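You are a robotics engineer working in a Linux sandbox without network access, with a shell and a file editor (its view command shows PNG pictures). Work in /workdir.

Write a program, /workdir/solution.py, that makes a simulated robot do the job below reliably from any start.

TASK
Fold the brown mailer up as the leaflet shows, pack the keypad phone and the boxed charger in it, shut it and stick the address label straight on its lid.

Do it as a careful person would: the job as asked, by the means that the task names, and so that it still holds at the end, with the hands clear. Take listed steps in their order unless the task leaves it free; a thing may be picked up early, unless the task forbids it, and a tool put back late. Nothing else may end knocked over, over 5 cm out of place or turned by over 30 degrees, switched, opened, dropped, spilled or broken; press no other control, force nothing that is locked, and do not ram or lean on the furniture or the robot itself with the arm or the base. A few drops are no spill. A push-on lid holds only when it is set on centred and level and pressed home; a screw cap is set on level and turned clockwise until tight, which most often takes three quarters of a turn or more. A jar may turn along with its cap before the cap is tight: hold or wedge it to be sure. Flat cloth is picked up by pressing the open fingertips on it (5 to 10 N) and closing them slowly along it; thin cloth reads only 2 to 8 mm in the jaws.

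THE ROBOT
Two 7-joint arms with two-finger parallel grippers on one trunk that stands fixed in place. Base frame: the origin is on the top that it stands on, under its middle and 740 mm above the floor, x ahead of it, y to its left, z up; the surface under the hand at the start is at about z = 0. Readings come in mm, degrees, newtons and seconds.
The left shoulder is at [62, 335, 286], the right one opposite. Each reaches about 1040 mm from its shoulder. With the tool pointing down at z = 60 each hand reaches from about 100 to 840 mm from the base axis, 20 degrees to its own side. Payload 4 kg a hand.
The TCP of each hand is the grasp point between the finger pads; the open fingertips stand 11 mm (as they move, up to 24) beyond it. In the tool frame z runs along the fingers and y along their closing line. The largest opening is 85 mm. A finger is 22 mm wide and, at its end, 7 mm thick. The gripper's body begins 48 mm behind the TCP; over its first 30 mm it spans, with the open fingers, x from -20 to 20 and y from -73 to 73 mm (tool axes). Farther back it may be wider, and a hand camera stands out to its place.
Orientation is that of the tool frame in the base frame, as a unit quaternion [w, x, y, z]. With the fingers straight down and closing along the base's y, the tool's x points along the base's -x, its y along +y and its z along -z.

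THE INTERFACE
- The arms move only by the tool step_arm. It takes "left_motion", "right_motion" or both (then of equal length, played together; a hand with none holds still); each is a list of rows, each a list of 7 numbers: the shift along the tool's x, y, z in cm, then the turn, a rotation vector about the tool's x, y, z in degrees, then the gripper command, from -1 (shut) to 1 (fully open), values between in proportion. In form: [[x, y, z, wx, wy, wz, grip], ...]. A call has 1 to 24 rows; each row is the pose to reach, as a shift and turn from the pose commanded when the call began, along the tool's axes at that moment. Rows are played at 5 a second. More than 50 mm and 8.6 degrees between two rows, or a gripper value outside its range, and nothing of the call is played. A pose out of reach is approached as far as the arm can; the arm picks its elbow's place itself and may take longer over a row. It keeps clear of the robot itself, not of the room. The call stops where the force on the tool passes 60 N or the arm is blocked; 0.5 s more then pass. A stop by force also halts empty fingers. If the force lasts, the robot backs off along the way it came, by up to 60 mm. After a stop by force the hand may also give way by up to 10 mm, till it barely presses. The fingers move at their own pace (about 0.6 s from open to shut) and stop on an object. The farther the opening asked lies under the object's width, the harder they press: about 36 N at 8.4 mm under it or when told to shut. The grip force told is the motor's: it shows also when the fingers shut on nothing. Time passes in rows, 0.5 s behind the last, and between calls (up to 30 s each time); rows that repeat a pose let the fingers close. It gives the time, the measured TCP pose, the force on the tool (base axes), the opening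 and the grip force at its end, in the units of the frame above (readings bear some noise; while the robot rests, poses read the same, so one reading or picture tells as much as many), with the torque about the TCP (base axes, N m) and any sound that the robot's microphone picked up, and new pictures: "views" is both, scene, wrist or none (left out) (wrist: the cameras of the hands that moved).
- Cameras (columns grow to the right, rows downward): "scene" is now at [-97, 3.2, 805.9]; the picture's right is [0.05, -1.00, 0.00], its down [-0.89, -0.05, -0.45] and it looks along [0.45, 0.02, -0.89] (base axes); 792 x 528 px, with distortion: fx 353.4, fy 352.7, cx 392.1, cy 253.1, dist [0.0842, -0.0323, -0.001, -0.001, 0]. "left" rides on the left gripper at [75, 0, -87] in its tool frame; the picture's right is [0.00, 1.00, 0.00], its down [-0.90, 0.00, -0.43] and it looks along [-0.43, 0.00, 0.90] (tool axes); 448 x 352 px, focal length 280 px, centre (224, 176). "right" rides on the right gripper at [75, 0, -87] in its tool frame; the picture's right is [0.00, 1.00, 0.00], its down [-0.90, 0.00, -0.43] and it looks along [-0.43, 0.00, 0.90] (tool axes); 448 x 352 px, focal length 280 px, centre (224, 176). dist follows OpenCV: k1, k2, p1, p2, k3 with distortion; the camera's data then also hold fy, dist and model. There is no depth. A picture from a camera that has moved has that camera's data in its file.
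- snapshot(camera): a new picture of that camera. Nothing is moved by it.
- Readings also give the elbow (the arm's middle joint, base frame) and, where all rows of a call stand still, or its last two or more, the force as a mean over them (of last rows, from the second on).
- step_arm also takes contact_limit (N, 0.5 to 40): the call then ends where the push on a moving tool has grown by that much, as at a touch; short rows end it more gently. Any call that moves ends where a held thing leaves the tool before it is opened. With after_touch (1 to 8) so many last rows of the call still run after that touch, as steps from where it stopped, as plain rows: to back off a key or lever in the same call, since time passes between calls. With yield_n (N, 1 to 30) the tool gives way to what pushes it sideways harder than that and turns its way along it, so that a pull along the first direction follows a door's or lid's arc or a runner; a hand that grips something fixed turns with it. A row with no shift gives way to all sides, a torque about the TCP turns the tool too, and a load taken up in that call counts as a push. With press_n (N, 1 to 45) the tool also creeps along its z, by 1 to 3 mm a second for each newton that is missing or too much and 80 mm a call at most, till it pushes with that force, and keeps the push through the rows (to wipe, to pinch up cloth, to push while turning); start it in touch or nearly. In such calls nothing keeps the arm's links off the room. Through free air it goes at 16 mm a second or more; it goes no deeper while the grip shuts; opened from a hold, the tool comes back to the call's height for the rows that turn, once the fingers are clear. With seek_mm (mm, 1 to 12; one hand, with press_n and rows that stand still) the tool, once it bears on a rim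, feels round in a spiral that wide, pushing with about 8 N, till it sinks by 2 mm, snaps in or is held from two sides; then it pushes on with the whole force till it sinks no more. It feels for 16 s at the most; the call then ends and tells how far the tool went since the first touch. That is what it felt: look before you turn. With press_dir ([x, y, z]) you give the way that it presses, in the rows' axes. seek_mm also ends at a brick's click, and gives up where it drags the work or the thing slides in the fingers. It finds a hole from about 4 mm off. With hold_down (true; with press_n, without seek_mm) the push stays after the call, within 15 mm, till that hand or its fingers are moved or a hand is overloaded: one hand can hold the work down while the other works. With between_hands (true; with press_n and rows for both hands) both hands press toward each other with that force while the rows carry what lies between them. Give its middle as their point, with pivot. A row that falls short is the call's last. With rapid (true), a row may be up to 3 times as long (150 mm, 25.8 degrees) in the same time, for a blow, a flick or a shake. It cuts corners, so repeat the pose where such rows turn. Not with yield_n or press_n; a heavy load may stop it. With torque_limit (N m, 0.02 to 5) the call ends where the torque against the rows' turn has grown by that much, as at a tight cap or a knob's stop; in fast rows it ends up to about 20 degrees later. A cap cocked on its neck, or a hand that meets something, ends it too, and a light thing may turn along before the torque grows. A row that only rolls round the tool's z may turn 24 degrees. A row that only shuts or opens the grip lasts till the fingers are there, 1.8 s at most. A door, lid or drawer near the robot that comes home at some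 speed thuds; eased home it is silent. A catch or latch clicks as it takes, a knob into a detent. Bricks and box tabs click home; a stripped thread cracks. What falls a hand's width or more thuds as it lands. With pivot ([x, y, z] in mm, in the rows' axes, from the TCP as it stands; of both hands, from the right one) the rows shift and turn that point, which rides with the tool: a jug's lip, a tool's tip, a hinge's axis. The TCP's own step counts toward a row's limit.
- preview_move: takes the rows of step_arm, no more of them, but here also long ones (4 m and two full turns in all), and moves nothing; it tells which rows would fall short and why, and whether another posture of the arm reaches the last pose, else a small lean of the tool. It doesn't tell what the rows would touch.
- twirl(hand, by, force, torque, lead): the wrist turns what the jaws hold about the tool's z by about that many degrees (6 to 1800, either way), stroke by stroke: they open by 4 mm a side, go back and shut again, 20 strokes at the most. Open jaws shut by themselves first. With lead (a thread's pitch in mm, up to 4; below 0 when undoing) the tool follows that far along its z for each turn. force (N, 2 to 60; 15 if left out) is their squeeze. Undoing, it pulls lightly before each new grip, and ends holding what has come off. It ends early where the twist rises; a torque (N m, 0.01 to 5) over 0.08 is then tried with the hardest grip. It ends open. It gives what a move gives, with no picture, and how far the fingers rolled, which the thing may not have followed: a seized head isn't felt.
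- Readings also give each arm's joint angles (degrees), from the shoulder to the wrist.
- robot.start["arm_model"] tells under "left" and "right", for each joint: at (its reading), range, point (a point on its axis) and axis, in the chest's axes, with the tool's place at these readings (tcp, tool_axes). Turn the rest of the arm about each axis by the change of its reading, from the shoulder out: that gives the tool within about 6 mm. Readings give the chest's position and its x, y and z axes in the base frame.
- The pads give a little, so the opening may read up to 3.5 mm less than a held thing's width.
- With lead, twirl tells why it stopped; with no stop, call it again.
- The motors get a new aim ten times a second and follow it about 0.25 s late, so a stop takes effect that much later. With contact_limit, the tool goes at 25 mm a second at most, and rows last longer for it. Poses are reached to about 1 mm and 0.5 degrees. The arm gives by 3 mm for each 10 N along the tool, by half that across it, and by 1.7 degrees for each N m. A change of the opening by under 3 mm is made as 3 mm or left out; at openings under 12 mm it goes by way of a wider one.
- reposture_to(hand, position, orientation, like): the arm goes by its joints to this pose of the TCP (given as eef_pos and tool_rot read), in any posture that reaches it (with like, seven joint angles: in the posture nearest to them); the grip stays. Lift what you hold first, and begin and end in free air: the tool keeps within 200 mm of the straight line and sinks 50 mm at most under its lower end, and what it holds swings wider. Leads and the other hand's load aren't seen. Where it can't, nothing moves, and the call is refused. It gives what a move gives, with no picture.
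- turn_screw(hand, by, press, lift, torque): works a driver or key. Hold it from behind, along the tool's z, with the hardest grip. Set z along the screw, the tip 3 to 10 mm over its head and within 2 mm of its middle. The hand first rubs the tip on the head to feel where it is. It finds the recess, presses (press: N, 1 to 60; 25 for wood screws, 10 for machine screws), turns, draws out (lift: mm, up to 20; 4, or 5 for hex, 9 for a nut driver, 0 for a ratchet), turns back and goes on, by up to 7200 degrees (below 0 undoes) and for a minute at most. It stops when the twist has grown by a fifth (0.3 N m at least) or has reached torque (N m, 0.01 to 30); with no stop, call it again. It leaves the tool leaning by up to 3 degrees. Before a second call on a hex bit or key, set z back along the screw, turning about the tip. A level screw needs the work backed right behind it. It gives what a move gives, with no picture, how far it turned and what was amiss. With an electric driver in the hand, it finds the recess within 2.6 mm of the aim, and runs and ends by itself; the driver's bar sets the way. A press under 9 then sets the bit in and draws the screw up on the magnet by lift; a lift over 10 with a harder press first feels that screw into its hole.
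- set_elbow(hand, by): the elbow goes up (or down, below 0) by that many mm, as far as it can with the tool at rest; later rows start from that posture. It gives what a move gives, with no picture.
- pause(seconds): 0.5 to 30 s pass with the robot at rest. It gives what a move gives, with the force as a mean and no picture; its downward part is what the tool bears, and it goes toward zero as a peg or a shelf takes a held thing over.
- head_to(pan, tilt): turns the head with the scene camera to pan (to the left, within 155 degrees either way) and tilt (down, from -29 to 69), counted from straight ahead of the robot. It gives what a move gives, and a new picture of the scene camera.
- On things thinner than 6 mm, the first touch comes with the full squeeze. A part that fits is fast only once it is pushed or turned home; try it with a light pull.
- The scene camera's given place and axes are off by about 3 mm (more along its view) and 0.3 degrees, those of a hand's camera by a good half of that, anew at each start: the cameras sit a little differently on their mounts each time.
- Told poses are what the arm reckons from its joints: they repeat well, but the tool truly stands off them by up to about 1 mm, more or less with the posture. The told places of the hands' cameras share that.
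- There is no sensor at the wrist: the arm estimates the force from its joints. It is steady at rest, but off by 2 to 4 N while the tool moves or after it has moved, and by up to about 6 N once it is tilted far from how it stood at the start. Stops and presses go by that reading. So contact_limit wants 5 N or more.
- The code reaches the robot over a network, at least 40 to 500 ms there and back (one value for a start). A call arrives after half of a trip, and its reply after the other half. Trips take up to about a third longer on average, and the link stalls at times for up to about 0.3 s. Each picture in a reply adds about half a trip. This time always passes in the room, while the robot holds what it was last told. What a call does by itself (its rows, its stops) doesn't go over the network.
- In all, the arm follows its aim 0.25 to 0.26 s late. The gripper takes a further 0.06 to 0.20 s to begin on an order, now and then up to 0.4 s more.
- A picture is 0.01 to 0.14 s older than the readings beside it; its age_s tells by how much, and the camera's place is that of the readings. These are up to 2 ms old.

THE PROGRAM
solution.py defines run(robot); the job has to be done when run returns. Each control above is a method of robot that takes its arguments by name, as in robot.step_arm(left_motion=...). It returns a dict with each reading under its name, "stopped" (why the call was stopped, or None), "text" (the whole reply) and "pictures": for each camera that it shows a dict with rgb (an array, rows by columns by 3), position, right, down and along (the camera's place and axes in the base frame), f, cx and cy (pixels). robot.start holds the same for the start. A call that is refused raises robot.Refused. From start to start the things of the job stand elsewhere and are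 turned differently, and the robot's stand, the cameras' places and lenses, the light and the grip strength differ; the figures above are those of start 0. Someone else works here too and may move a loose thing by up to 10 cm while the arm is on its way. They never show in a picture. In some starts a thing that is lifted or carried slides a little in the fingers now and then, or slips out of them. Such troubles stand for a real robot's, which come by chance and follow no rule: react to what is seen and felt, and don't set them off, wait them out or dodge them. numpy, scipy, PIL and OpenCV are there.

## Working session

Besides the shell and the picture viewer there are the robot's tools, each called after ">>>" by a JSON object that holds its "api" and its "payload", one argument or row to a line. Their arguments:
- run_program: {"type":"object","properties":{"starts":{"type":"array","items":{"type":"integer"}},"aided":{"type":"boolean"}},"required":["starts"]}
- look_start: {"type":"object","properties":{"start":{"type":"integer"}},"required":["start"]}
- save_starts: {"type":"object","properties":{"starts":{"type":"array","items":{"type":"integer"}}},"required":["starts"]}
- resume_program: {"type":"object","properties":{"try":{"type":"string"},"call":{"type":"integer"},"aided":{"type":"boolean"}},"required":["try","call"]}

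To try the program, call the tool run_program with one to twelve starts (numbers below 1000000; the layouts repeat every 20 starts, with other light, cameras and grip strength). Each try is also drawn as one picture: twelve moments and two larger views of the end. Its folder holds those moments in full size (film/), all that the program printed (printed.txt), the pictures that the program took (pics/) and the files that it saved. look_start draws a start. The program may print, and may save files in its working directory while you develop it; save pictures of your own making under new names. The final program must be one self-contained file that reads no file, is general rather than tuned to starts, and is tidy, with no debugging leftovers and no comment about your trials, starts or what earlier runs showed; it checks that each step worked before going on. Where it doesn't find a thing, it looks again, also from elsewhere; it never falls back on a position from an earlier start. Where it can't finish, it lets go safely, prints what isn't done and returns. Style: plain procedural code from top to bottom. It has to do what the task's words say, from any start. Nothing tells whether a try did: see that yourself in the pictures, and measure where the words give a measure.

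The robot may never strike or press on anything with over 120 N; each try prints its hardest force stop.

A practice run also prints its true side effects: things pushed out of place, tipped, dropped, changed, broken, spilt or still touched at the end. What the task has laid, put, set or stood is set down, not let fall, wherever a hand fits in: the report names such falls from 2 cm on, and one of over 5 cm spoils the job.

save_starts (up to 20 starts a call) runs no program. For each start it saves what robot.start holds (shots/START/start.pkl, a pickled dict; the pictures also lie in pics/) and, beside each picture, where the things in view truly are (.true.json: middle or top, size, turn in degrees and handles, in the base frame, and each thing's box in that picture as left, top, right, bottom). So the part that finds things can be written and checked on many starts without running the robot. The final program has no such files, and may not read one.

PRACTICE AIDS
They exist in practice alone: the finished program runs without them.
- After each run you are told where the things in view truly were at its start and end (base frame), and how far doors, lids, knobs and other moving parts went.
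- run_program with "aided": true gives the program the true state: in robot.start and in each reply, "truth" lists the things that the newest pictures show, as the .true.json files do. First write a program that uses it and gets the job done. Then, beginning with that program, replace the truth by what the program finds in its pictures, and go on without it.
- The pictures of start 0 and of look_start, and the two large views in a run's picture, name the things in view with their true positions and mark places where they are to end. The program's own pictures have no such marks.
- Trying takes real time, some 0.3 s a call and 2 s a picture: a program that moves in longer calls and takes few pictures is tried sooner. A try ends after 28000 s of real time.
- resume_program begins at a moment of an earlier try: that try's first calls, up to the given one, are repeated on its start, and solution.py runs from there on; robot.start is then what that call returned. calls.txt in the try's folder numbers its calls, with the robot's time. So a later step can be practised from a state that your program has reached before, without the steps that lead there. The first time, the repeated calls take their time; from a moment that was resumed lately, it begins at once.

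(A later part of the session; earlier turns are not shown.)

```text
truly, parts that move: brown mailer left inner wall turns from 90 (shut) to 0 (open) degrees: 0 at the start, 0 to 0 on the way, -0 at the end; brown mailer left wall top turns from 90 (shut) to 0 (open) degrees: 0 at the start, 0 to 0 on the way, 0 at the end; brown mailer left outer wall turns from 90 (shut) to 0 (open) degrees: -0 at the start, -0.1 to 1.2 on the way, 0 at the end; brown mailer left back ear turns from 90 (shut) to 0 (open) degrees: 0 at the start, -31.5 to 106.2 on the way, 59.6 at the end; brown mailer right lid wing turns from 90 (shut) to 0 (open) degrees: 0 at the start, 0 to 0.2 on the way, 0.1 at the end; brown mailer lid turns from 90 (shut) to 0 (open) degrees: -0 at the start, -0 to 9.8 on the way, 0.4 at the end; brown mailer right back ear turns from 90 (shut) to 0 (open) degrees: 0 at the start, -31.5 to 0.2 on the way, -12.6 at the end; brown mailer back wall turns from 90 (shut) to 0 (open) degrees: -0 at the start, -0.1 to 149.1 on the way, 84.4 at the end
Trying again: the fold did not set: [('outer', -1), ('top', -1), ('inner', -1)]
Trying again: the fold did not set: [('outer', -1), ('top', -1), ('inner', -1)]
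Stopped: the fold did not set: [('outer', -1), ('top', -1), ('inner', -1)]. Not done: folding one side, folding the other side, placing the mailer, packing the phone, packing the charger, shutting the lid, laying the label, pressing the label, clearing the hands.

start 243: the program ran to its end; ended at 1147 s after 601 calls; force stops 1, the hardest at 60 N; side effects: none; picture: runs/064_start243/film.png
truly, at the start (base frame, mm): brown mailer middle [355.0, -53.0, 2.0], turned -69.0 degrees; keypad phone middle [299.0, 298.0, 8.0], turned -37.0 degrees; brown mailer inside top [359.0, -52.0, 3.0], turned -69.0 degrees; boxed charger middle [102.0, 131.0, 12.0], turned -97.0 degrees; address label middle [252.0, -378.0, 75.0], turned -67.0 degrees; brown mailer left lid wing middle [473.0, 111.0, 2.0], turned to 0.0 degrees (shut 90.0, open 0.0); brown mailer left back ear middle [391.0, 88.0, 2.0], turned to 0.0 degrees (shut 90.0, open 0.0); brown mailer lid middle [513.0, 8.0, 2.0], turned to -0.0 degrees (shut 90.0, open 0.0); brown mailer back wall middle [435.0, -22.0, 2.0], turned to -0.0 degrees (shut 90.0, open 0.0); brown mailer left outer wall middle [308.0, 68.0, 2.0], turned to -0.0 degrees (shut 90.0, open 0.0); brown mailer left wall top middle [296.0, 101.0, 2.0], turned to 0.0 degrees (shut 90.0, open 0.0); brown mailer left inner wall middle [283.0, 133.0, 2.0], turned to 0.0 degrees (shut 90.0, open 0.0); brown mailer tuck flap middle [588.0, 37.0, 2.0], turned to -0.0 degrees (shut 90.0, open 0.0); brown mailer right outer wall middle [402.0, -174.0, 2.0], turned to -0.0 degrees (shut 90.0, open 0.0); brown mailer right wall top middle [415.0, -207.0, 2.0], turned to 0.0 degrees (shut 90.0, open 0.0); brown mailer right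 inner wall middle [427.0, -239.0, 2.0], turned to 0.0 degrees (shut 90.0, open 0.0)
truly, at the end (base frame, mm): address label middle [384.0, -67.0, 65.0], turned 90.0 degrees; brown mailer left wall top middle [385.0, -170.0, 65.0], turned to 88.5 degrees (shut 90.0, open 0.0); brown mailer left lid wing middle [384.0, -162.0, 40.0], turned to 89.1 degrees (shut 90.0, open 0.0); brown mailer left outer wall middle [385.0, -173.0, 33.0], turned to 89.6 degrees (shut 90.0, open 0.0); brown mailer left inner wall middle [385.0, -166.0, 34.0], turned to 90.9 degrees (shut 90.0, open 0.0); brown mailer lid middle [385.0, -75.0, 63.0], turned to 90.7 degrees (shut 90.0, open 0.0); label feeder middle [288.0, -361.0, 38.0], turned -65.0 degrees; brown mailer back wall middle [332.0, -75.0, 33.0], turned to 91.2 degrees (shut 90.0, open 0.0); brown mailer tuck flap middle [437.0, -75.0, 33.0], turned to 88.9 degrees (shut 90.0, open 0.0); brown mailer front wall middle [440.0, -75.0, 33.0], turned to 89.2 degrees (shut 90.0, open 0.0); brown mailer right wall top middle [385.0, 21.0, 65.0], turned to 87.2 degrees (shut 90.0, open 0.0); brown mailer right outer wall middle [385.0, 24.0, 33.0], turned to 89.6 degrees (shut 90.0, open 0.0); brown mailer right inner wall middle [385.0, 17.0, 34.0], turned to 92.2 degrees (shut 90.0, open 0.0); leaflet middle [596.0, 358.0, 133.0], turned -89.0 degrees
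truly, parts that move: brown mailer left lid wing turns from 90 (shut) to 0 (open) degrees: 0 at the start, 0 to 163.7 on the way, 89.1 at the end; brown mailer left back ear turns from 90 (shut) to 0 (open) degrees: 0 at the start, -44 to 157.3 on the way, 89.5 at the end; brown mailer lid turns from 90 (shut) to 0 (open) degrees: -0 at the start, -51.6 to 91.4 on the way, 90.7 at the end; brown mailer back wall turns from 90 (shut) to 0 (open) degrees: -0 at the start, -0 to 152.1 on the way, 91.2 at the end; brown mailer left outer wall turns from 90 (shut) to 0 (open) degrees: -0 at the start, -0 to 90.4 on the way, 89.6 at the end; brown mailer left wall top turns from 90 (shut) to 0 (open) degrees: 0 at the start, 0 to 92.9 on the way, 88.5 at the end; brown mailer left inner wall turns from 90 (shut) to 0 (open) degrees: 0 at the start, 0 to 109.6 on the way, 90.9 at the end; brown mailer tuck flap turns from 90 (shut) to 0 (open) degrees: -0 at the start, -0 to 140.3 on the way, 88.9 at the end
Trying again: it found no way there; nothing moved
Trying again: stopped (left hand): the force on the tool passed its limit at 60 N (the readings are from after the stop); the commanded pose is now the measured one
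Done.

start 247: the program ran to its end; ended at 912 s after 547 calls; force stops 0; side effects: none; picture: runs/064_start247/film.png
truly, at the start (base frame, mm): brown mailer middle [287.0, 155.0, 2.0], turned 9.0 degrees; keypad phone middle [501.0, 317.0, 8.0], turned 97.0 degrees; brown mailer inside top [286.0, 159.0, 3.0], turned 9.0 degrees; boxed charger middle [543.0, 492.0, 12.0], turned 147.0 degrees; address label middle [158.0, -158.0, 75.0], turned -157.0 degrees; brown mailer right front ear middle [417.0, 90.0, 2.0], turned to -0.0 degrees (shut 90.0, open 0.0); brown mailer front wall middle [300.0, 70.0, 2.0], turned to 0.0 degrees (shut 90.0, open 0.0); brown mailer right outer wall middle [415.0, 175.0, 2.0], turned to -0.0 degrees (shut 90.0, open 0.0); brown mailer right wall top middle [450.0, 180.0, 2.0], turned to 0.0 degrees (shut 90.0, open 0.0); brown mailer left front ear middle [183.0, 53.0, 2.0], turned to -0.0 degrees (shut 90.0, open 0.0); brown mailer right inner wall middle [484.0, 186.0, 2.0], turned to 0.0 degrees (shut 90.0, open 0.0); label feeder middle [173.0, -192.0, 38.0], turned -157.0 degrees; brown mailer right back ear middle [391.0, 256.0, 2.0], turned to 0.0 degrees (shut 90.0, open 0.0); brown mailer left outer wall middle [159.0, 134.0, 2.0], turned to -0.0 degrees (shut 90.0, open 0.0); brown mailer back wall middle [274.0, 239.0, 2.0], turned to -0.0 degrees (shut 90.0, open 0.0); brown mailer left wall top middle [124.0, 129.0, 2.0], turned to 0.0 degrees (shut 90.0, open 0.0)
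truly, at the end (base frame, mm): address label middle [390.0, 8.0, 65.0], turned -91.0 degrees; brown mailer right wall top middle [400.0, 96.0, 65.0], turned to 90.0 degrees (shut 90.0, open 0.0); brown mailer left wall top middle [399.0, -94.0, 65.0], turned to 89.0 degrees (shut 90.0, open 0.0); brown mailer right outer wall middle [400.0, 99.0, 33.0], turned to 89.6 degrees (shut 90.0, open 0.0); brown mailer right inner wall middle [400.0, 92.0, 34.0], turned to 89.4 degrees (shut 90.0, open 0.0); label feeder middle [173.0, -192.0, 38.0], turned -157.0 degrees; brown mailer left outer wall middle [399.0, -98.0, 33.0], turned to 89.6 degrees (shut 90.0, open 0.0); brown mailer left lid wing middle [398.0, -84.0, 40.0], turned to 95.0 degrees (shut 90.0, open 0.0); brown mailer left inner wall middle [399.0, -91.0, 34.0], turned to 90.3 degrees (shut 90.0, open 0.0); brown mailer lid middle [399.0, 1.0, 63.0], turned to 90.8 degrees (shut 90.0, open 0.0); brown mailer back wall middle [346.0, 1.0, 33.0], turned to 91.2 degrees (shut 90.0, open 0.0); brown mailer front wall middle [454.0, 1.0, 33.0], turned to 89.2 degrees (shut 90.0, open 0.0)
truly, parts that move: brown mailer right front ear turns from 90 (shut) to 0 (open) degrees: -0 at the start, -5.7 to 158.7 on the way, 89.5 at the end; brown mailer front wall turns from 90 (shut) to 0 (open) degrees: 0 at the start, 0 to 137.7 on the way, 89.2 at the end; brown mailer right outer wall turns from 90 (shut) to 0 (open) degrees: -0 at the start, -0.1 to 90.5 on the way, 89.6 at the end; brown mailer right wall top turns from 90 (shut) to 0 (open) degrees: 0 at the start, -1 to 93 on the way, 90 at the end; brown mailer left front ear turns from 90 (shut) to 0 (open) degrees: -0 at the start, -5.7 to 158.8 on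 the way, 89.5 at the end; brown mailer right inner wall turns from 90 (shut) to 0 (open) degrees: 0 at the start, 0 to 109.2 on the way, 89.4 at the end; brown mailer right back ear turns from 90 (shut) to 0 (open) degrees: 0 at the start, -41.1 to 162.8 on the way, 89.5 at the end; brown mailer left outer wall turns from 90 (shut) to 0 (open) degrees: -0 at the start, -0 to 90.4 on the way, 89.6 at the end
Not done: the label is on the lid, but not straight within its edges.

start 249: the program ran to its end; ended at 1145 s after 593 calls; force stops 0; side effects: none; picture: runs/064_start249/film.png
truly, at the start (base frame, mm): brown mailer middle [289.0, -53.0, 2.0], turned 6.0 degrees; keypad phone middle [301.0, 284.0, 8.0], turned -151.0 degrees; brown mailer inside top [288.0, -49.0, 3.0], turned 6.0 degrees; boxed charger middle [430.0, 212.0, 12.0], turned 46.0 degrees; address label middle [436.0, -305.0, 75.0], turned -102.0 degrees; leaflet middle [620.0, 261.0, 133.0], turned -91.0 degrees; brown mailer right lid wing middle [381.0, 127.0, 2.0], turned to 0.0 degrees (shut 90.0, open 0.0); brown mailer right front ear middle [415.0, -125.0, 2.0], turned to -0.0 degrees (shut 90.0, open 0.0); label feeder middle [472.0, -313.0, 38.0], turned -102.0 degrees; brown mailer right outer wall middle [418.0, -40.0, 2.0], turned to -0.0 degrees (shut 90.0, open 0.0); brown mailer right wall top middle [453.0, -36.0, 2.0], turned to 0.0 degrees (shut 90.0, open 0.0); brown mailer tuck flap middle [263.0, 195.0, 2.0], turned to -0.0 degrees (shut 90.0, open 0.0); brown mailer front wall middle [297.0, -138.0, 2.0], turned to 0.0 degrees (shut 90.0, open 0.0); brown mailer right back ear middle [398.0, 43.0, 2.0], turned to 0.0 degrees (shut 90.0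, open 0.0); brown mailer right inner wall middle [487.0, -33.0, 2.0], turned to 0.0 degrees (shut 90.0, open 0.0); brown mailer lid middle [271.0, 115.0, 2.0], turned to -0.0 degrees (shut 90.0, open 0.0)
truly, at the end (base frame, mm): address label middle [399.0, 7.0, 64.0], turned -90.0 degrees; brown mailer left wall top middle [396.0, -96.0, 65.0], turned to 83.2 degrees (shut 90.0, open 0.0); brown mailer right wall top middle [397.0, 94.0, 65.0], turned to 89.3 degrees (shut 90.0, open 0.0); brown mailer left outer wall middle [396.0, -99.0, 33.0], turned to 89.6 degrees (shut 90.0, open 0.0); brown mailer right outer wall middle [397.0, 98.0, 33.0], turned to 89.6 degrees (shut 90.0, open 0.0); brown mailer left lid wing middle [395.0, -86.0, 39.0], turned to 95.3 degrees (shut 90.0, open 0.0); label feeder middle [472.0, -313.0, 38.0], turned -102.0 degrees; brown mailer left inner wall middle [396.0, -92.0, 34.0], turned to 96.1 degrees (shut 90.0, open 0.0); brown mailer right inner wall middle [397.0, 91.0, 34.0], turned to 90.1 degrees (shut 90.0, open 0.0); brown mailer lid middle [396.0, -1.0, 62.0], turned to 91.2 degrees (shut 90.0, open 0.0); leaflet middle [620.0, 261.0, 133.0], turned -91.0 degrees; brown mailer back wall middle [343.0, 0.0, 33.0], turned to 91.2 degrees (shut 90.0, open 0.0); brown mailer tuck flap middle [448.0, -1.0, 32.0], turned to 88.4 degrees (shut 90.0, open 0.0); brown mailer front wall middle [451.0, -1.0, 33.0], turned to 89.2 degrees (shut 90.0, open 0.0)
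truly, parts that move: brown mailer right lid wing turns from 90 (shut) to 0 (open) degrees: 0 at the start, -0.5 to 169.2 on the way, 97.7 at the end; brown mailer right front ear turns from 90 (shut) to 0 (open) degrees: -0 at the start, -7.2 to 160 on the way, 89.5 at the end; brown mailer right outer wall turns from 90 (shut) to 0 (open) degrees: -0 at the start, -0.1 to 90.5 on the way, 89.6 at the end; brown mailer right wall top turns from 90 (shut) to 0 (open) degrees: 0 at the start, -1.1 to 94 on the way, 89.3 at the end; brown mailer tuck flap turns from 90 (shut) to 0 (open) degrees: -0 at the start, -0 to 141.9 on the way, 88.4 at the end; brown mailer front wall turns from 90 (shut) to 0 (open) degrees: 0 at the start, 0 to 138.4 on the way, 89.2 at the end; brown mailer right back ear turns from 90 (shut) to 0 (open) degrees: 0 at the start, -49.9 to 164.4 on the way, 89.5 at the end; brown mailer right inner wall turns from 90 (shut) to 0 (open) degrees: 0 at the start, 0 to 108.8 on the way, 90.1 at the end
Done.

start 250: the program ran to its end; ended at 981 s after 527 calls; force stops 0; side effects: none; picture: runs/064_start250/film.png
truly, at the start (base frame, mm): brown mailer middle [242.0, 54.0, 2.0], turned -56.0 degrees; keypad phone middle [284.0, 304.0, 8.0], turned 1.0 degrees; brown mailer inside top [245.0, 56.0, 3.0], turned -56.0 degrees; boxed charger middle [424.0, 341.0, 12.0], turned 26.0 degrees; address label middle [202.0, -310.0, 75.0], turned -57.0 degrees; leaflet middle [635.0, 405.0, 133.0], turned -91.0 degrees; brown mailer left lid wing middle [322.0, 240.0, 2.0], turned to 0.0 degrees (shut 90.0, open 0.0); brown mailer tuck flap middle [449.0, 193.0, 2.0], turned to -0.0 degrees (shut 90.0, open 0.0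); brown mailer right back ear middle [378.0, 2.0, 2.0], turned to 0.0 degrees (shut 90.0, open 0.0); brown mailer right wall top middle [334.0, -83.0, 2.0], turned to 0.0 degrees (shut 90.0, open 0.0); brown mailer right outer wall middle [314.0, -54.0, 2.0], turned to -0.0 degrees (shut 90.0, open 0.0); brown mailer right inner wall middle [353.0, -111.0, 2.0], turned to 0.0 degrees (shut 90.0, open 0.0); brown mailer right lid wing middle [444.0, 57.0, 2.0], turned to 0.0 degrees (shut 90.0, open 0.0); brown mailer lid middle [383.0, 148.0, 2.0], turned to -0.0 degrees (shut 90.0, open 0.0); brown mailer right front ear middle [238.0, -91.0, 2.0], turned to -0.0 degrees (shut 90.0, open 0.0); brown mailer back wall middle [313.0, 102.0, 2.0], turned to -0.0 degrees (shut 90.0, open 0.0)
truly, at the end (base frame, mm): address label middle [411.0, 7.0, 65.0], turned -89.0 degrees; brown mailer left wall top middle [415.0, -96.0, 65.0], turned to 87.4 degrees (shut 90.0, open 0.0); brown mailer right wall top middle [411.0, 94.0, 65.0], turned to 87.3 degrees (shut 90.0, open 0.0); brown mailer left outer wall middle [415.0, -99.0, 33.0], turned to 89.6 degrees (shut 90.0, open 0.0); brown mailer right outer wall middle [411.0, 98.0, 33.0], turned to 89.6 degrees (shut 90.0, open 0.0); brown mailer left lid wing middle [414.0, -86.0, 40.0], turned to 94.7 degrees (shut 90.0, open 0.0); brown mailer right lid wing middle [411.0, 83.0, 40.0], turned to 99.2 degrees (shut 90.0, open 0.0); brown mailer left inner wall middle [415.0, -92.0, 34.0], turned to 91.9 degrees (shut 90.0, open 0.0); brown mailer right inner wall middle [411.0, 91.0, 34.0], turned to 92.0 degrees (shut 90.0, open 0.0); label feeder middle [233.0, -290.0, 38.0], turned -57.0 degrees; brown mailer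 lid middle [413.0, -1.0, 63.0], turned to 90.4 degrees (shut 90.0, open 0.0); brown mailer back wall middle [360.0, -2.0, 33.0], turned to 91.2 degrees (shut 90.0, open 0.0); brown mailer tuck flap middle [464.0, 0.0, 33.0], turned to 89.2 degrees (shut 90.0, open 0.0); brown mailer front wall middle [467.0, 0.0, 33.0], turned to 89.2 degrees (shut 90.0, open 0.0); leaflet middle [635.0, 405.0, 133.0], turned -91.0 degrees
truly, parts that move: brown mailer left lid wing turns from 90 (shut) to 0 (open) degrees: 0 at the start, 0 to 164.1 on the way, 94.7 at the end; brown mailer tuck flap turns from 90 (shut) to 0 (open) degrees: -0 at the start, -0 to 141.3 on the way, 89.2 at the end; brown mailer right back ear turns from 90 (shut) to 0 (open) degrees: 0 at the start, -45.2 to 164.6 on the way, 89.5 at the end; brown mailer right wall top turns from 90 (shut) to 0 (open) degrees: 0 at the start, -0.8 to 92.6 on the way, 87.3 at the end; brown mailer right outer wall turns from 90 (shut) to 0 (open) degrees: -0 at the start, -0.1 to 90.4 on the way, 89.6 at the end; brown mailer right inner wall turns from 90 (shut) to 0 (open) degrees: 0 at the start, 0 to 109.1 on the way, 92 at the end; brown mailer right lid wing turns from 90 (shut) to 0 (open) degrees: 0 at the start, -1.1 to 171 on the way, 99.2 at the end; brown mailer lid turns from 90 (shut) to 0 (open) degrees: -0 at the start, -51.3 to 91.5 on the way, 90.4 at the end
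Done.

start 252: the program ran to its end; ended at 1110 s after 587 calls; force stops 0; side effects: none; picture: runs/064_start252/film.png
truly, at the start (base frame, mm): brown mailer middle [241.0, 40.0, 2.0], turned -173.0 degrees; keypad phone middle [362.0, 196.0, 8.0], turned 0.0 degrees; brown mailer inside top [241.0, 36.0, 3.0], turned -173.0 degrees; boxed charger middle [270.0, 282.0, 12.0], turned -172.0 degrees; address label middle [435.0, -404.0, 75.0], turned -99.0 degrees; brown mailer left lid wing middle [371.0, -114.0, 2.0], turned to 0.0 degrees (shut 90.0, open 0.0); brown mailer left back ear middle [369.0, -28.0, 2.0], turned to 0.0 degrees (shut 90.0, open 0.0); brown mailer left front ear middle [348.0, 139.0, 2.0], turned to -0.0 degrees (shut 90.0, open 0.0); brown mailer left inner wall middle [438.0, 65.0, 2.0], turned to 0.0 degrees (shut 90.0, open 0.0); brown mailer left wall top middle [404.0, 61.0, 2.0], turned to 0.0 degrees (shut 90.0, open 0.0); brown mailer lid middle [262.0, -128.0, 2.0], turned to -0.0 degrees (shut 90.0, open 0.0); brown mailer left outer wall middle [370.0, 57.0, 2.0], turned to -0.0 degrees (shut 90.0, open 0.0); brown mailer tuck flap middle [272.0, -207.0, 2.0], turned to -0.0 degrees (shut 90.0, open 0.0); brown mailer back wall middle [252.0, -45.0, 2.0], turned to -0.0 degrees (shut 90.0, open 0.0); leaflet middle [645.0, 304.0, 133.0], turned -91.0 degrees; brown mailer front wall middle [230.0, 125.0, 2.0], turned to 0.0 degrees (shut 90.0, open 0.0)
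truly, at the end (base frame, mm): brown mailer middle [355.0, -5.0, 2.0], turned 80.0 degrees; address label middle [358.0, 5.0, 64.0], turned -101.0 degrees; brown mailer left wall top middle [338.0, -99.0, 65.0], turned to 88.8 degrees (shut 90.0, open 0.0); brown mailer right wall top middle [373.0, 89.0, 64.0], turned to 91.7 degrees (shut 90.0, open 0.0); brown mailer left outer wall middle [337.0, -102.0, 33.0], turned to 89.6 degrees (shut 90.0, open 0.0); brown mailer left lid wing middle [339.0, -88.0, 39.0], turned to 95.2 degrees (shut 90.0, open 0.0); brown mailer right outer wall middle [373.0, 92.0, 33.0], turned to 89.6 degrees (shut 90.0, open 0.0); brown mailer right inner wall middle [372.0, 85.0, 33.0], turned to 87.7 degrees (shut 90.0, open 0.0); brown mailer lid middle [355.0, -5.0, 62.0], turned to 91.2 degrees (shut 90.0, open 0.0); label feeder middle [472.0, -409.0, 38.0], turned -99.0 degrees; brown mailer front wall middle [409.0, -15.0, 33.0], turned to 89.2 degrees (shut 90.0, open 0.0); brown mailer tuck flap middle [406.0, -14.0, 32.0], turned to 88.4 degrees (shut 90.0, open 0.0); brown mailer back wall middle [303.0, 5.0, 33.0], turned to 91.2 degrees (shut 90.0, open 0.0); leaflet middle [645.0, 304.0, 133.0], turned -91.0 degrees
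truly, parts that move: brown mailer left lid wing turns from 90 (shut) to 0 (open) degrees: 0 at the start, 0 to 164.2 on the way, 95.2 at the end; brown mailer left back ear turns from 90 (shut) to 0 (open) degrees: 0 at the start, -42.6 to 160.1 on the way, 89.5 at the end; brown mailer left front ear turns from 90 (shut) to 0 (open) degrees: -0 at the start, -7.6 to 160.1 on the way, 89.6 at the end; brown mailer left inner wall turns from 90 (shut) to 0 (open) degrees: 0 at the start, 0 to 109.7 on the way, 90.5 at the end; brown mailer left wall top turns from 90 (shut) to 0 (open) degrees: 0 at the start, 0 to 91.8 on the way, 88.8 at the end; brown mailer lid turns from 90 (shut) to 0 (open) degrees: -0 at the start, -52.1 to 91.5 on the way, 91.2 at the end; brown mailer left outer wall turns from 90 (shut) to 0 (open) degrees: -0 at the start, -0 to 90.5 on the way, 89.6 at the end; brown mailer tuck flap turns from 90 (shut) to 0 (open) degrees: -0 at the start, -0 to 141.2 on the way, 88.4 at the end
Trying again: stopped (left hand): the held thing left the tool; the commanded pose is now the measured one
Done.

start 254: the program ran to its end; ended at 957 s after 543 calls; force stops 0; side effects: none; picture: runs/064_start254/film.png
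truly, at the start (base frame, mm): brown mailer middle [274.0, -85.0, 2.0], turned -14.0 degrees; keypad phone middle [138.0, 167.0, 8.0], turned -103.0 degrees; brown mailer inside top [275.0, -81.0, 3.0], turned -14.0 degrees; boxed charger middle [465.0, 278.0, 12.0], turned 69.0 degrees; address label middle [422.0, -349.0, 75.0], turned -77.0 degrees; leaflet middle [641.0, 315.0, 133.0], turned -90.0 degrees; label feeder middle [458.0, -340.0, 38.0], turned -77.0 degrees; brown mailer right lid wing middle [423.0, 52.0, 2.0], turned to 0.0 degrees (shut 90.0, open 0.0); brown mailer tuck flap middle [336.0, 157.0, 2.0], turned to -0.0 degrees (shut 90.0, open 0.0); brown mailer right inner wall middle [467.0, -135.0, 2.0], turned to 0.0 degrees (shut 90.0, open 0.0); brown mailer lid middle [317.0, 79.0, 2.0], turned to -0.0 degrees (shut 90.0, open 0.0); brown mailer right front ear middle [369.0, -196.0, 2.0], turned to -0.0 degrees (shut 90.0, open 0.0); brown mailer right wall top middle [434.0, -126.0, 2.0], turned to 0.0 degrees (shut 90.0, open 0.0); brown mailer right outer wall middle [400.0, -118.0, 2.0], turned to -0.0 degrees (shut 90.0, open 0.0); brown mailer right back ear middle [410.0, -33.0, 2.0], turned to 0.0 degrees (shut 90.0, open 0.0); brown mailer back wall middle [296.0, -2.0, 2.0], turned to -0.0 degrees (shut 90.0, open 0.0)
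truly, at the end (base frame, mm): address label middle [355.0, 13.0, 64.0], turned 82.0 degrees; brown mailer right wall top middle [367.0, 98.0, 65.0], turned to 87.8 degrees (shut 90.0, open 0.0); brown mailer left wall top middle [340.0, -90.0, 65.0], turned to 88.1 degrees (shut 90.0, open 0.0); brown mailer right outer wall middle [368.0, 101.0, 33.0], turned to 89.6 degrees (shut 90.0, open 0.0); brown mailer right inner wall middle [367.0, 94.0, 34.0], turned to 91.6 degrees (shut 90.0, open 0.0); brown mailer left outer wall middle [339.0, -94.0, 33.0], turned to 89.6 degrees (shut 90.0, open 0.0); brown mailer left lid wing middle [340.0, -80.0, 39.0], turned to 95.3 degrees (shut 90.0, open 0.0); label feeder middle [459.0, -340.0, 38.0], turned -77.0 degrees; brown mailer left inner wall middle [340.0, -86.0, 34.0], turned to 91.2 degrees (shut 90.0, open 0.0); brown mailer lid middle [353.0, 4.0, 62.0], turned to 91.2 degrees (shut 90.0, open 0.0); brown mailer front wall middle [407.0, -4.0, 33.0], turned to 89.2 degrees (shut 90.0, open 0.0); brown mailer back wall middle [301.0, 12.0, 33.0], turned to 91.2 degrees (shut 90.0, open 0.0); brown mailer tuck flap middle [404.0, -3.0, 32.0], turned to 88.4 degrees (shut 90.0, open 0.0); leaflet middle [641.0, 315.0, 133.0], turned -90.0 degrees
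truly, parts that move: brown mailer right lid wing turns from 90 (shut) to 0 (open) degrees: 0 at the start, -0.8 to 172 on the way, 100.8 at the end; brown mailer tuck flap turns from 90 (shut) to 0 (open) degrees: -0 at the start, -0 to 141.3 on the way, 88.4 at the end; brown mailer right inner wall turns from 90 (shut) to 0 (open) degrees: 0 at the start, 0 to 109.5 on the way, 91.6 at the end; brown mailer lid turns from 90 (shut) to 0 (open) degrees: -0 at the start, -53.2 to 91.4 on the way, 91.2 at the end; brown mailer right front ear turns from 90 (shut) to 0 (open) degrees: -0 at the start, -11.1 to 158.6 on the way, 89.5 at the end; brown mailer right wall top turns from 90 (shut) to 0 (open) degrees: 0 at the start, -1.1 to 92.8 on the way, 87.8 at the end; brown mailer right outer wall turns from 90 (shut) to 0 (open) degrees: -0 at the start, -0.1 to 90.5 on the way, 89.6 at the end; brown mailer right back ear turns from 90 (shut) to 0 (open) degrees: 0 at the start, -46.3 to 164.4 on the way, 89.5 at the end
Done.

start 255: the program ran to its end; ended at 1036 s after 566 calls; force stops 1, the hardest at 60 N; side effects: none; picture: runs/064_start255/film.png
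truly, at the start (base frame, mm): brown mailer middle [488.0, 41.0, 2.0], turned 98.0 degrees; keypad phone middle [457.0, 451.0, 8.0], turned 151.0 degrees; brown mailer inside top [484.0, 41.0, 3.0], turned 98.0 degrees; boxed charger middle [266.0, 268.0, 12.0], turned -125.0 degrees; address label middle [249.0, -249.0, 75.0], turned -86.0 degrees; leaflet middle [641.0, 415.0, 133.0], turned -90.0 degrees; brown mailer left back ear middle [423.0, -88.0, 2.0], turned to 0.0 degrees (shut 90.0, open 0.0); brown mailer left outer wall middle [507.0, -87.0, 2.0], turned to -0.0 degrees (shut 90.0, open 0.0); brown mailer left wall top middle [513.0, -122.0, 2.0], turned to 0.0 degrees (shut 90.0, open 0.0); brown mailer right inner wall middle [459.0, 238.0, 2.0], turned to 0.0 degrees (shut 90.0, open 0.0); brown mailer left inner wall middle [518.0, -156.0, 2.0], turned to 0.0 degrees (shut 90.0, open 0.0); brown mailer left lid wing middle [337.0, -93.0, 2.0], turned to 0.0 degrees (shut 90.0, open 0.0); brown mailer right wall top middle [464.0, 204.0, 2.0], turned to 0.0 degrees (shut 90.0, open 0.0); label feeder middle [286.0, -247.0, 38.0], turned -86.0 degrees; brown mailer back wall middle [404.0, 29.0, 2.0], turned to -0.0 degrees (shut 90.0, open 0.0); brown mailer left front ear middle [589.0, -64.0, 2.0], turned to -0.0 degrees (shut 90.0, open 0.0)
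truly, at the end (base frame, mm): address label middle [478.0, 12.0, 90.0], turned -89.0 degrees; brown mailer lid middle [475.0, 6.0, 86.0], turned to 65.6 degrees (shut 90.0, open 0.0); brown mailer tuck flap middle [528.0, 6.0, 80.0], turned to 104.5 degrees (shut 90.0, open 0.0); brown mailer right lid wing middle [469.0, 112.0, 98.0], turned to -33.1 degrees (shut 90.0, open 0.0); brown mailer right wall top middle [480.0, 101.0, 65.0], turned to 86.9 degrees (shut 90.0, open 0.0); brown mailer left lid wing middle [487.0, -79.0, 65.0], turned to 95.1 degrees (shut 90.0, open 0.0); brown mailer back wall middle [428.0, 5.0, 33.0], turned to 90.0 degrees (shut 90.0, open 0.0); brown mailer left wall top middle [483.0, -90.0, 65.0], turned to 88.7 degrees (shut 90.0, open 0.0); brown mailer front wall middle [536.0, 6.0, 33.0], turned to 90.0 degrees (shut 90.0, open 0.0); brown mailer right inner wall middle [480.0, 97.0, 34.0], turned to 92.5 degrees (shut 90.0, open 0.0); brown mailer right outer wall middle [480.0, 104.0, 33.0], turned to 89.6 degrees (shut 90.0, open 0.0); brown mailer left inner wall middle [483.0, -86.0, 34.0], turned to 90.6 degrees (shut 90.0, open 0.0); brown mailer left outer wall middle [483.0, -93.0, 33.0], turned to 89.6 degrees (shut 90.0, open 0.0); label feeder middle [286.0, -247.0, 38.0], turned -86.0 degrees; leaflet middle [641.0, 415.0, 133.0], turned -90.0 degrees
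truly, parts that move: brown mailer left back ear turns from 90 (shut) to 0 (open) degrees: 0 at the start, -26.3 to 159.5 on the way, 89.5 at the end; brown mailer left outer wall turns from 90 (shut) to 0 (open) degrees: -0 at the start, -0 to 90.4 on the way, 89.6 at the end; brown mailer left wall top turns from 90 (shut) to 0 (open) degrees: 0 at the start, 0 to 92 on the way, 88.7 at the end; brown mailer right inner wall turns from 90 (shut) to 0 (open) degrees: 0 at the start, 0 to 109.2 on the way, 92.5 at the end; brown mailer left inner wall turns from 90 (shut) to 0 (open) degrees: 0 at the start, 0 to 105.8 on the way, 90.6 at the end; brown mailer left lid wing turns from 90 (shut) to 0 (open) degrees: 0 at the start, 0 to 164.3 on the way, 95.1 at the end; brown mailer right wall top turns from 90 (shut) to 0 (open) degrees: 0 at the start, -0.8 to 92.3 on the way, 86.9 at the end; brown mailer back wall turns from 90 (shut) to 0 (open) degrees: -0 at the start, -0.1 to 154.7 on the way, 90 at the end
Trying again: stopped in row 6 (right hand): the force on the tool passed its limit at 60 N (the readings are from after the stop); the commanded pose is now the measured one
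Trying again: the label does not show on the lid
Trying again: the label does not show on the lid
Stopped: the label does not show on the lid. Not done: pressing the label, clearing the hands.

start 259: the program ran to its end; ended at 1019 s after 543 calls; force stops 0; side effects: none; picture: runs/064_start259/film.png
truly, at the start (base frame, mm): brown mailer middle [315.0, 219.0, 2.0], turned 65.0 degrees; keypad phone middle [247.0, 473.0, 8.0], turned 1.0 degrees; brown mailer inside top [311.0, 220.0, 3.0], turned 65.0 degrees; boxed charger middle [425.0, 512.0, 12.0], turned -100.0 degrees; address label middle [203.0, -204.0, 75.0], turned -124.0 degrees; brown mailer left front ear middle [340.0, 75.0, 2.0], turned to -0.0 degrees (shut 90.0, open 0.0); brown mailer left outer wall middle [259.0, 101.0, 2.0], turned to -0.0 degrees (shut 90.0, open 0.0); brown mailer left wall top middle [244.0, 70.0, 2.0], turned to 0.0 degrees (shut 90.0, open 0.0); brown mailer front wall middle [392.0, 182.0, 2.0], turned to 0.0 degrees (shut 90.0, open 0.0); brown mailer left inner wall middle [229.0, 39.0, 2.0], turned to 0.0 degrees (shut 90.0, open 0.0); brown mailer left back ear middle [188.0, 148.0, 2.0], turned to 0.0 degrees (shut 90.0, open 0.0); leaflet middle [632.0, 484.0, 133.0], turned -91.0 degrees; brown mailer right inner wall middle [400.0, 398.0, 2.0], turned to 0.0 degrees (shut 90.0, open 0.0); brown mailer back wall middle [237.0, 255.0, 2.0], turned to -0.0 degrees (shut 90.0, open 0.0); brown mailer right front ear middle [442.0, 290.0, 2.0], turned to -0.0 degrees (shut 90.0, open 0.0); brown mailer right wall top middle [386.0, 367.0, 2.0], turned to 0.0 degrees (shut 90.0, open 0.0)
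truly, at the end (base frame, mm): address label middle [410.0, 4.0, 64.0], turned -92.0 degrees; brown mailer left wall top middle [408.0, -97.0, 65.0], turned to 90.3 degrees (shut 90.0, open 0.0); brown mailer right wall top middle [411.0, 93.0, 65.0], turned to 88.9 degrees (shut 90.0, open 0.0); label feeder middle [234.0, -224.0, 38.0], turned -124.0 degrees; brown mailer left outer wall middle [408.0, -101.0, 33.0], turned to 89.6 degrees (shut 90.0, open 0.0); brown mailer right outer wall middle [411.0, 96.0, 33.0], turned to 89.6 degrees (shut 90.0, open 0.0); brown mailer left lid wing middle [407.0, -87.0, 39.0], turned to 95.1 degrees (shut 90.0, open 0.0); brown mailer right lid wing middle [410.0, 83.0, 39.0], turned to 94.1 degrees (shut 90.0, open 0.0); brown mailer left inner wall middle [408.0, -93.0, 34.0], turned to 89.0 degrees (shut 90.0, open 0.0); brown mailer right inner wall middle [411.0, 89.0, 34.0], turned to 90.4 degrees (shut 90.0, open 0.0); brown mailer left front ear middle [439.0, -98.0, 32.0], turned to 89.5 degrees (shut 90.0, open 0.0); brown mailer right front ear middle [441.0, 93.0, 32.0], turned to 89.5 degrees (shut 90.0, open 0.0); brown mailer lid middle [409.0, -2.0, 62.0], turned to 91.0 degrees (shut 90.0, open 0.0); brown mailer back wall middle [356.0, -1.0, 33.0], turned to 91.2 degrees (shut 90.0, open 0.0); brown mailer tuck flap middle [461.0, -3.0, 32.0], turned to 88.6 degrees (shut 90.0, open 0.0); brown mailer front wall middle [464.0, -3.0, 33.0], turned to 89.2 degrees (shut 90.0, open 0.0)
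truly, parts that move: brown mailer left front ear turns from 90 (shut) to 0 (open) degrees: -0 at the start, -4.4 to 160 on the way, 89.5 at the end; brown mailer left outer wall turns from 90 (shut) to 0 (open) degrees: -0 at the start, -0 to 90.4 on the way, 89.6 at the end; brown mailer left wall top turns from 90 (shut) to 0 (open) degrees: 0 at the start, 0 to 93.2 on the way, 90.3 at the end; brown mailer front wall turns from 90 (shut) to 0 (open) degrees: 0 at the start, 0 to 136.9 on the way, 89.2 at the end; brown mailer left inner wall turns from 90 (shut) to 0 (open) degrees: 0 at the start, 0 to 106.3 on the way, 89 at the end; brown mailer left back ear turns from 90 (shut) to 0 (open) degrees: 0 at the start, -49 to 160.5 on the way, 89.5 at the end; brown mailer right inner wall turns from 90 (shut) to 0 (open) degrees: 0 at the start, 0 to 109.7 on the way, 90.4 at the end; brown mailer back wall turns from 90 (shut) to 0 (open) degrees: -0 at the start, -0.1 to 153.5 on the way, 91.2 at the end
Done.

start 266: the program ran to its end; ended at 1120 s after 540 calls; force stops 0; side effects: none; picture: runs/064_start266/film.png
truly, at the start (base frame, mm): brown mailer middle [347.0, -177.0, 2.0], turned -128.0 degrees; keypad phone middle [174.0, 26.0, 8.0], turned 175.0 degrees; brown mailer inside top [351.0, -180.0, 3.0], turned -128.0 degrees; boxed charger middle [369.0, 63.0, 12.0], turned -30.0 degrees; address label middle [191.0, -515.0, 75.0], turned -89.0 degrees; brown mailer left front ear middle [355.0, -32.0, 2.0], turned to -0.0 degrees (shut 90.0, open 0.0); brown mailer left outer wall middle [428.0, -76.0, 2.0], turned to -0.0 degrees (shut 90.0, open 0.0); brown mailer left wall top middle [450.0, -48.0, 2.0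], turned to 0.0 degrees (shut 90.0, open 0.0); brown mailer left inner wall middle [471.0, -21.0, 2.0], turned to 0.0 degrees (shut 90.0, open 0.0); brown mailer front wall middle [281.0, -124.0, 2.0], turned to 0.0 degrees (shut 90.0, open 0.0); brown mailer left back ear middle [487.0, -137.0, 2.0], turned to 0.0 degrees (shut 90.0, open 0.0); brown mailer back wall middle [415.0, -231.0, 2.0], turned to -0.0 degrees (shut 90.0, open 0.0); label feeder middle [228.0, -515.0, 38.0], turned -89.0 degrees; brown mailer left lid wing middle [549.0, -197.0, 2.0], turned to 0.0 degrees (shut 90.0, open 0.0); wide plug middle [376.0, -852.0, 4.0], turned -90.0 degrees; loan phone middle [559.0, -888.0, 68.0], turned -90.0 degrees
truly, at the end (base frame, mm): address label middle [398.0, 8.0, 64.0], turned 90.0 degrees; brown mailer right wall top middle [397.0, 96.0, 65.0], turned to 88.2 degrees (shut 90.0, open 0.0); brown mailer left wall top middle [398.0, -94.0, 65.0], turned to 86.9 degrees (shut 90.0, open 0.0); brown mailer right outer wall middle [397.0, 99.0, 33.0], turned to 89.6 degrees (shut 90.0, open 0.0); brown mailer left outer wall middle [398.0, -98.0, 33.0], turned to 89.6 degrees (shut 90.0, open 0.0); brown mailer left lid wing middle [397.0, -84.0, 39.0], turned to 95.3 degrees (shut 90.0, open 0.0); brown mailer right inner wall middle [397.0, 92.0, 34.0], turned to 91.1 degrees (shut 90.0, open 0.0); brown mailer left inner wall middle [398.0, -91.0, 34.0], turned to 92.4 degrees (shut 90.0, open 0.0); brown mailer lid middle [397.0, 1.0, 62.0], turned to 91.0 degrees (shut 90.0, open 0.0); leaflet middle [624.0, 198.0, 133.0], turned -94.0 degrees; brown mailer back wall middle [344.0, 0.0, 33.0], turned to 91.2 degrees (shut 90.0, open 0.0);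 brown mailer tuck flap middle [449.0, 1.0, 32.0], turned to 88.6 degrees (shut 90.0, open 0.0); brown mailer front wall middle [452.0, 1.0, 33.0], turned to 89.2 degrees (shut 90.0, open 0.0); label feeder middle [229.0, -515.0, 38.0], turned -89.0 degrees
truly, parts that move: brown mailer left front ear turns from 90 (shut) to 0 (open) degrees: -0 at the start, -7.7 to 159 on the way, 89.5 at the end; brown mailer left outer wall turns from 90 (shut) to 0 (open) degrees: -0 at the start, -0 to 90.4 on the way, 89.6 at the end; brown mailer left wall top turns from 90 (shut) to 0 (open) degrees: 0 at the start, 0 to 90.6 on the way, 86.9 at the end; brown mailer left inner wall turns from 90 (shut) to 0 (open) degrees: 0 at the start, 0 to 110.3 on the way, 92.4 at the end; brown mailer front wall turns from 90 (shut) to 0 (open) degrees: 0 at the start, 0 to 138.7 on the way, 89.2 at the end; brown mailer left back ear turns from 90 (shut) to 0 (open) degrees: 0 at the start, -46.3 to 159.3 on the way, 89.5 at the end; brown mailer back wall turns from 90 (shut) to 0 (open) degrees: -0 at the start, -0.2 to 152.8 on the way, 91.2 at the end; brown mailer left lid wing turns from 90 (shut) to 0 (open) degrees: 0 at the start, 0 to 164.2 on the way, 95.3 at the end
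Done.
```

```bash
cd /workdir; ls runs | tail -15; wc -l dev/p*.py; cat tmp/dryall.out | tail -30; cat dev/lg.sh
```

```text
063_start236
063_start237
063_start238
064_start240
064_start241
064_start242
064_start243
064_start247
064_start249
064_start250
064_start252
064_start254
064_start255
064_start259
064_start266
   29 dev/p0_head.py
  206 dev/p1_geom.py
  230 dev/p2_move.py
  327 dev/p3_see.py
  511 dev/p4_fold.py
  249 dev/p5_pack.py
  139 dev/p6_label.py
   98 dev/p7_run.py
 1789 total
10 t817 cpu94 S[410 -90 0]l14:F18 S[485 -30 110]l24:F20 Ppl[350 500 0]g108 S[500 -120 90]l8:P54 S[410 -240 90]r9:F28 S[410 0 90]r17:F23 lay right [1, 0, 60] 35 180 20 | >rest:lj-40 peel:lh7 >fold_side:lj6
12 t846 cpu99 S[365 -195 0]l34:p-27 Ppl[370 440 330]g48 S[500 -105 110]r21:F20 S[380 90 100]l15:F23 Pcl[230 -240 180]g87 S[305 -90 70]l13:P81 S[395 0 90]l7:P88 lay right [-1, 180, 45] 35 0 30 | >rest:lj-3 peel:rj-8 scoop:rh8 raise_lid:lh6
13 t842 cpu292 S[410 -180 0]r27:F17 S[500 -120 110]r20:b27 S[380 45 100]l15:F34 Ppl[370 440 150]g50 Pcl[430 340 180]g22 S[305 -90 70]l10:P83 S[395 0 90]l7:P93 lay right [-1, 180, 60] 35 0 30 | >rest:lj-3
14 t818 cpu279 S[365 -15 0]r8:p7 S[380 105 100]l23:b22 Ppl[410 440 330]g46 Pcl[470 320 90]g25 S[305 -90 70]l14:P93 S[395 0 90]l7:P89 Pcl[430 400 90]g62 lay right [1, 0, 15] 25 0 20 | >rest:rj-26 >pick:lp1 pick:lp-8
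15 t841 cpu222 S[395 0 10]r52:P3 Pcl[330 540 180]g55 S[395 120 100]l16:p31 S[515 -120 90]l18:P52 S[425 -210 90]r7:F17 S[410 30 90]r19:F13 lay right [1, 0, 60] 25 180 20 | >rest:lj-24 >fold_side:lj-5 peel_label:rj-5
16 t836 cpu231 S[380 -60 -10]l20:F16 S[485 -15 110]r26:F12 S[425 0 100]l5:P57 S[380 -225 80]r16:F24 S[395 0 90]l16:F20 Ppl[350 500 180]g75 Pcl[350 540 0]g72 lay left [-1, 180, 60] 25 180 20 | >rest:lj-1 >slide:lj-6 pick:lj3
17 t871 cpu162 S[395 -285 0]r36:P2 Ppl[390 340 330]g52 Pcl[230 340 60]g57 S[380 30 80]r26:b19 S[380 15 100]l3:P45 S[335 -240 80]l18:P75 S[395 0 90]l17:P64 Pcl[430 340 0]g54 lay right [1, 0, 0] 35 0 30 | pick:lj7 raise_lid:lh-1 >fold_back_wall:rj8 >fold_side:lj-4 raise_side:rF4 >slide:lj4
18 t813 cpu158 S[410 -180 0]l20:p14 Ppl[390 440 150]g46 S[500 -120 110]l26:F18 S[485 -240 100]r10:P47 S[305 -90 70]r13:F32 S[395 0 90]l7:P86 lay right [1, 0, 15] 55 0 20 | >rest:lj-3 >raise_end:lh4
19 t811 cpu109 S[410 0 0]l31:b-39 Ppl[310 540 0]g36 S[455 105 100]l18:F24 S[470 -30 90]l10:P42 S[440 -195 90]r12:F46 S[410 0 90]l14:F29 lay left [-1, 180, 60] 25 180 20 | >slide:lj-10
#!/bin/bash
# lg.sh RUNGLOB [pattern]
for d in /workdir/runs/$1; do echo "#### $(basename $d)"; grep -E "${2:-^(!!|==|L|F)}" $d/log.txt | sed -E 's/\[ +/[/g; s/\.( |\])/\1/g; s/  +/ /g' | cut -c1-${3:-210}; done; date
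```

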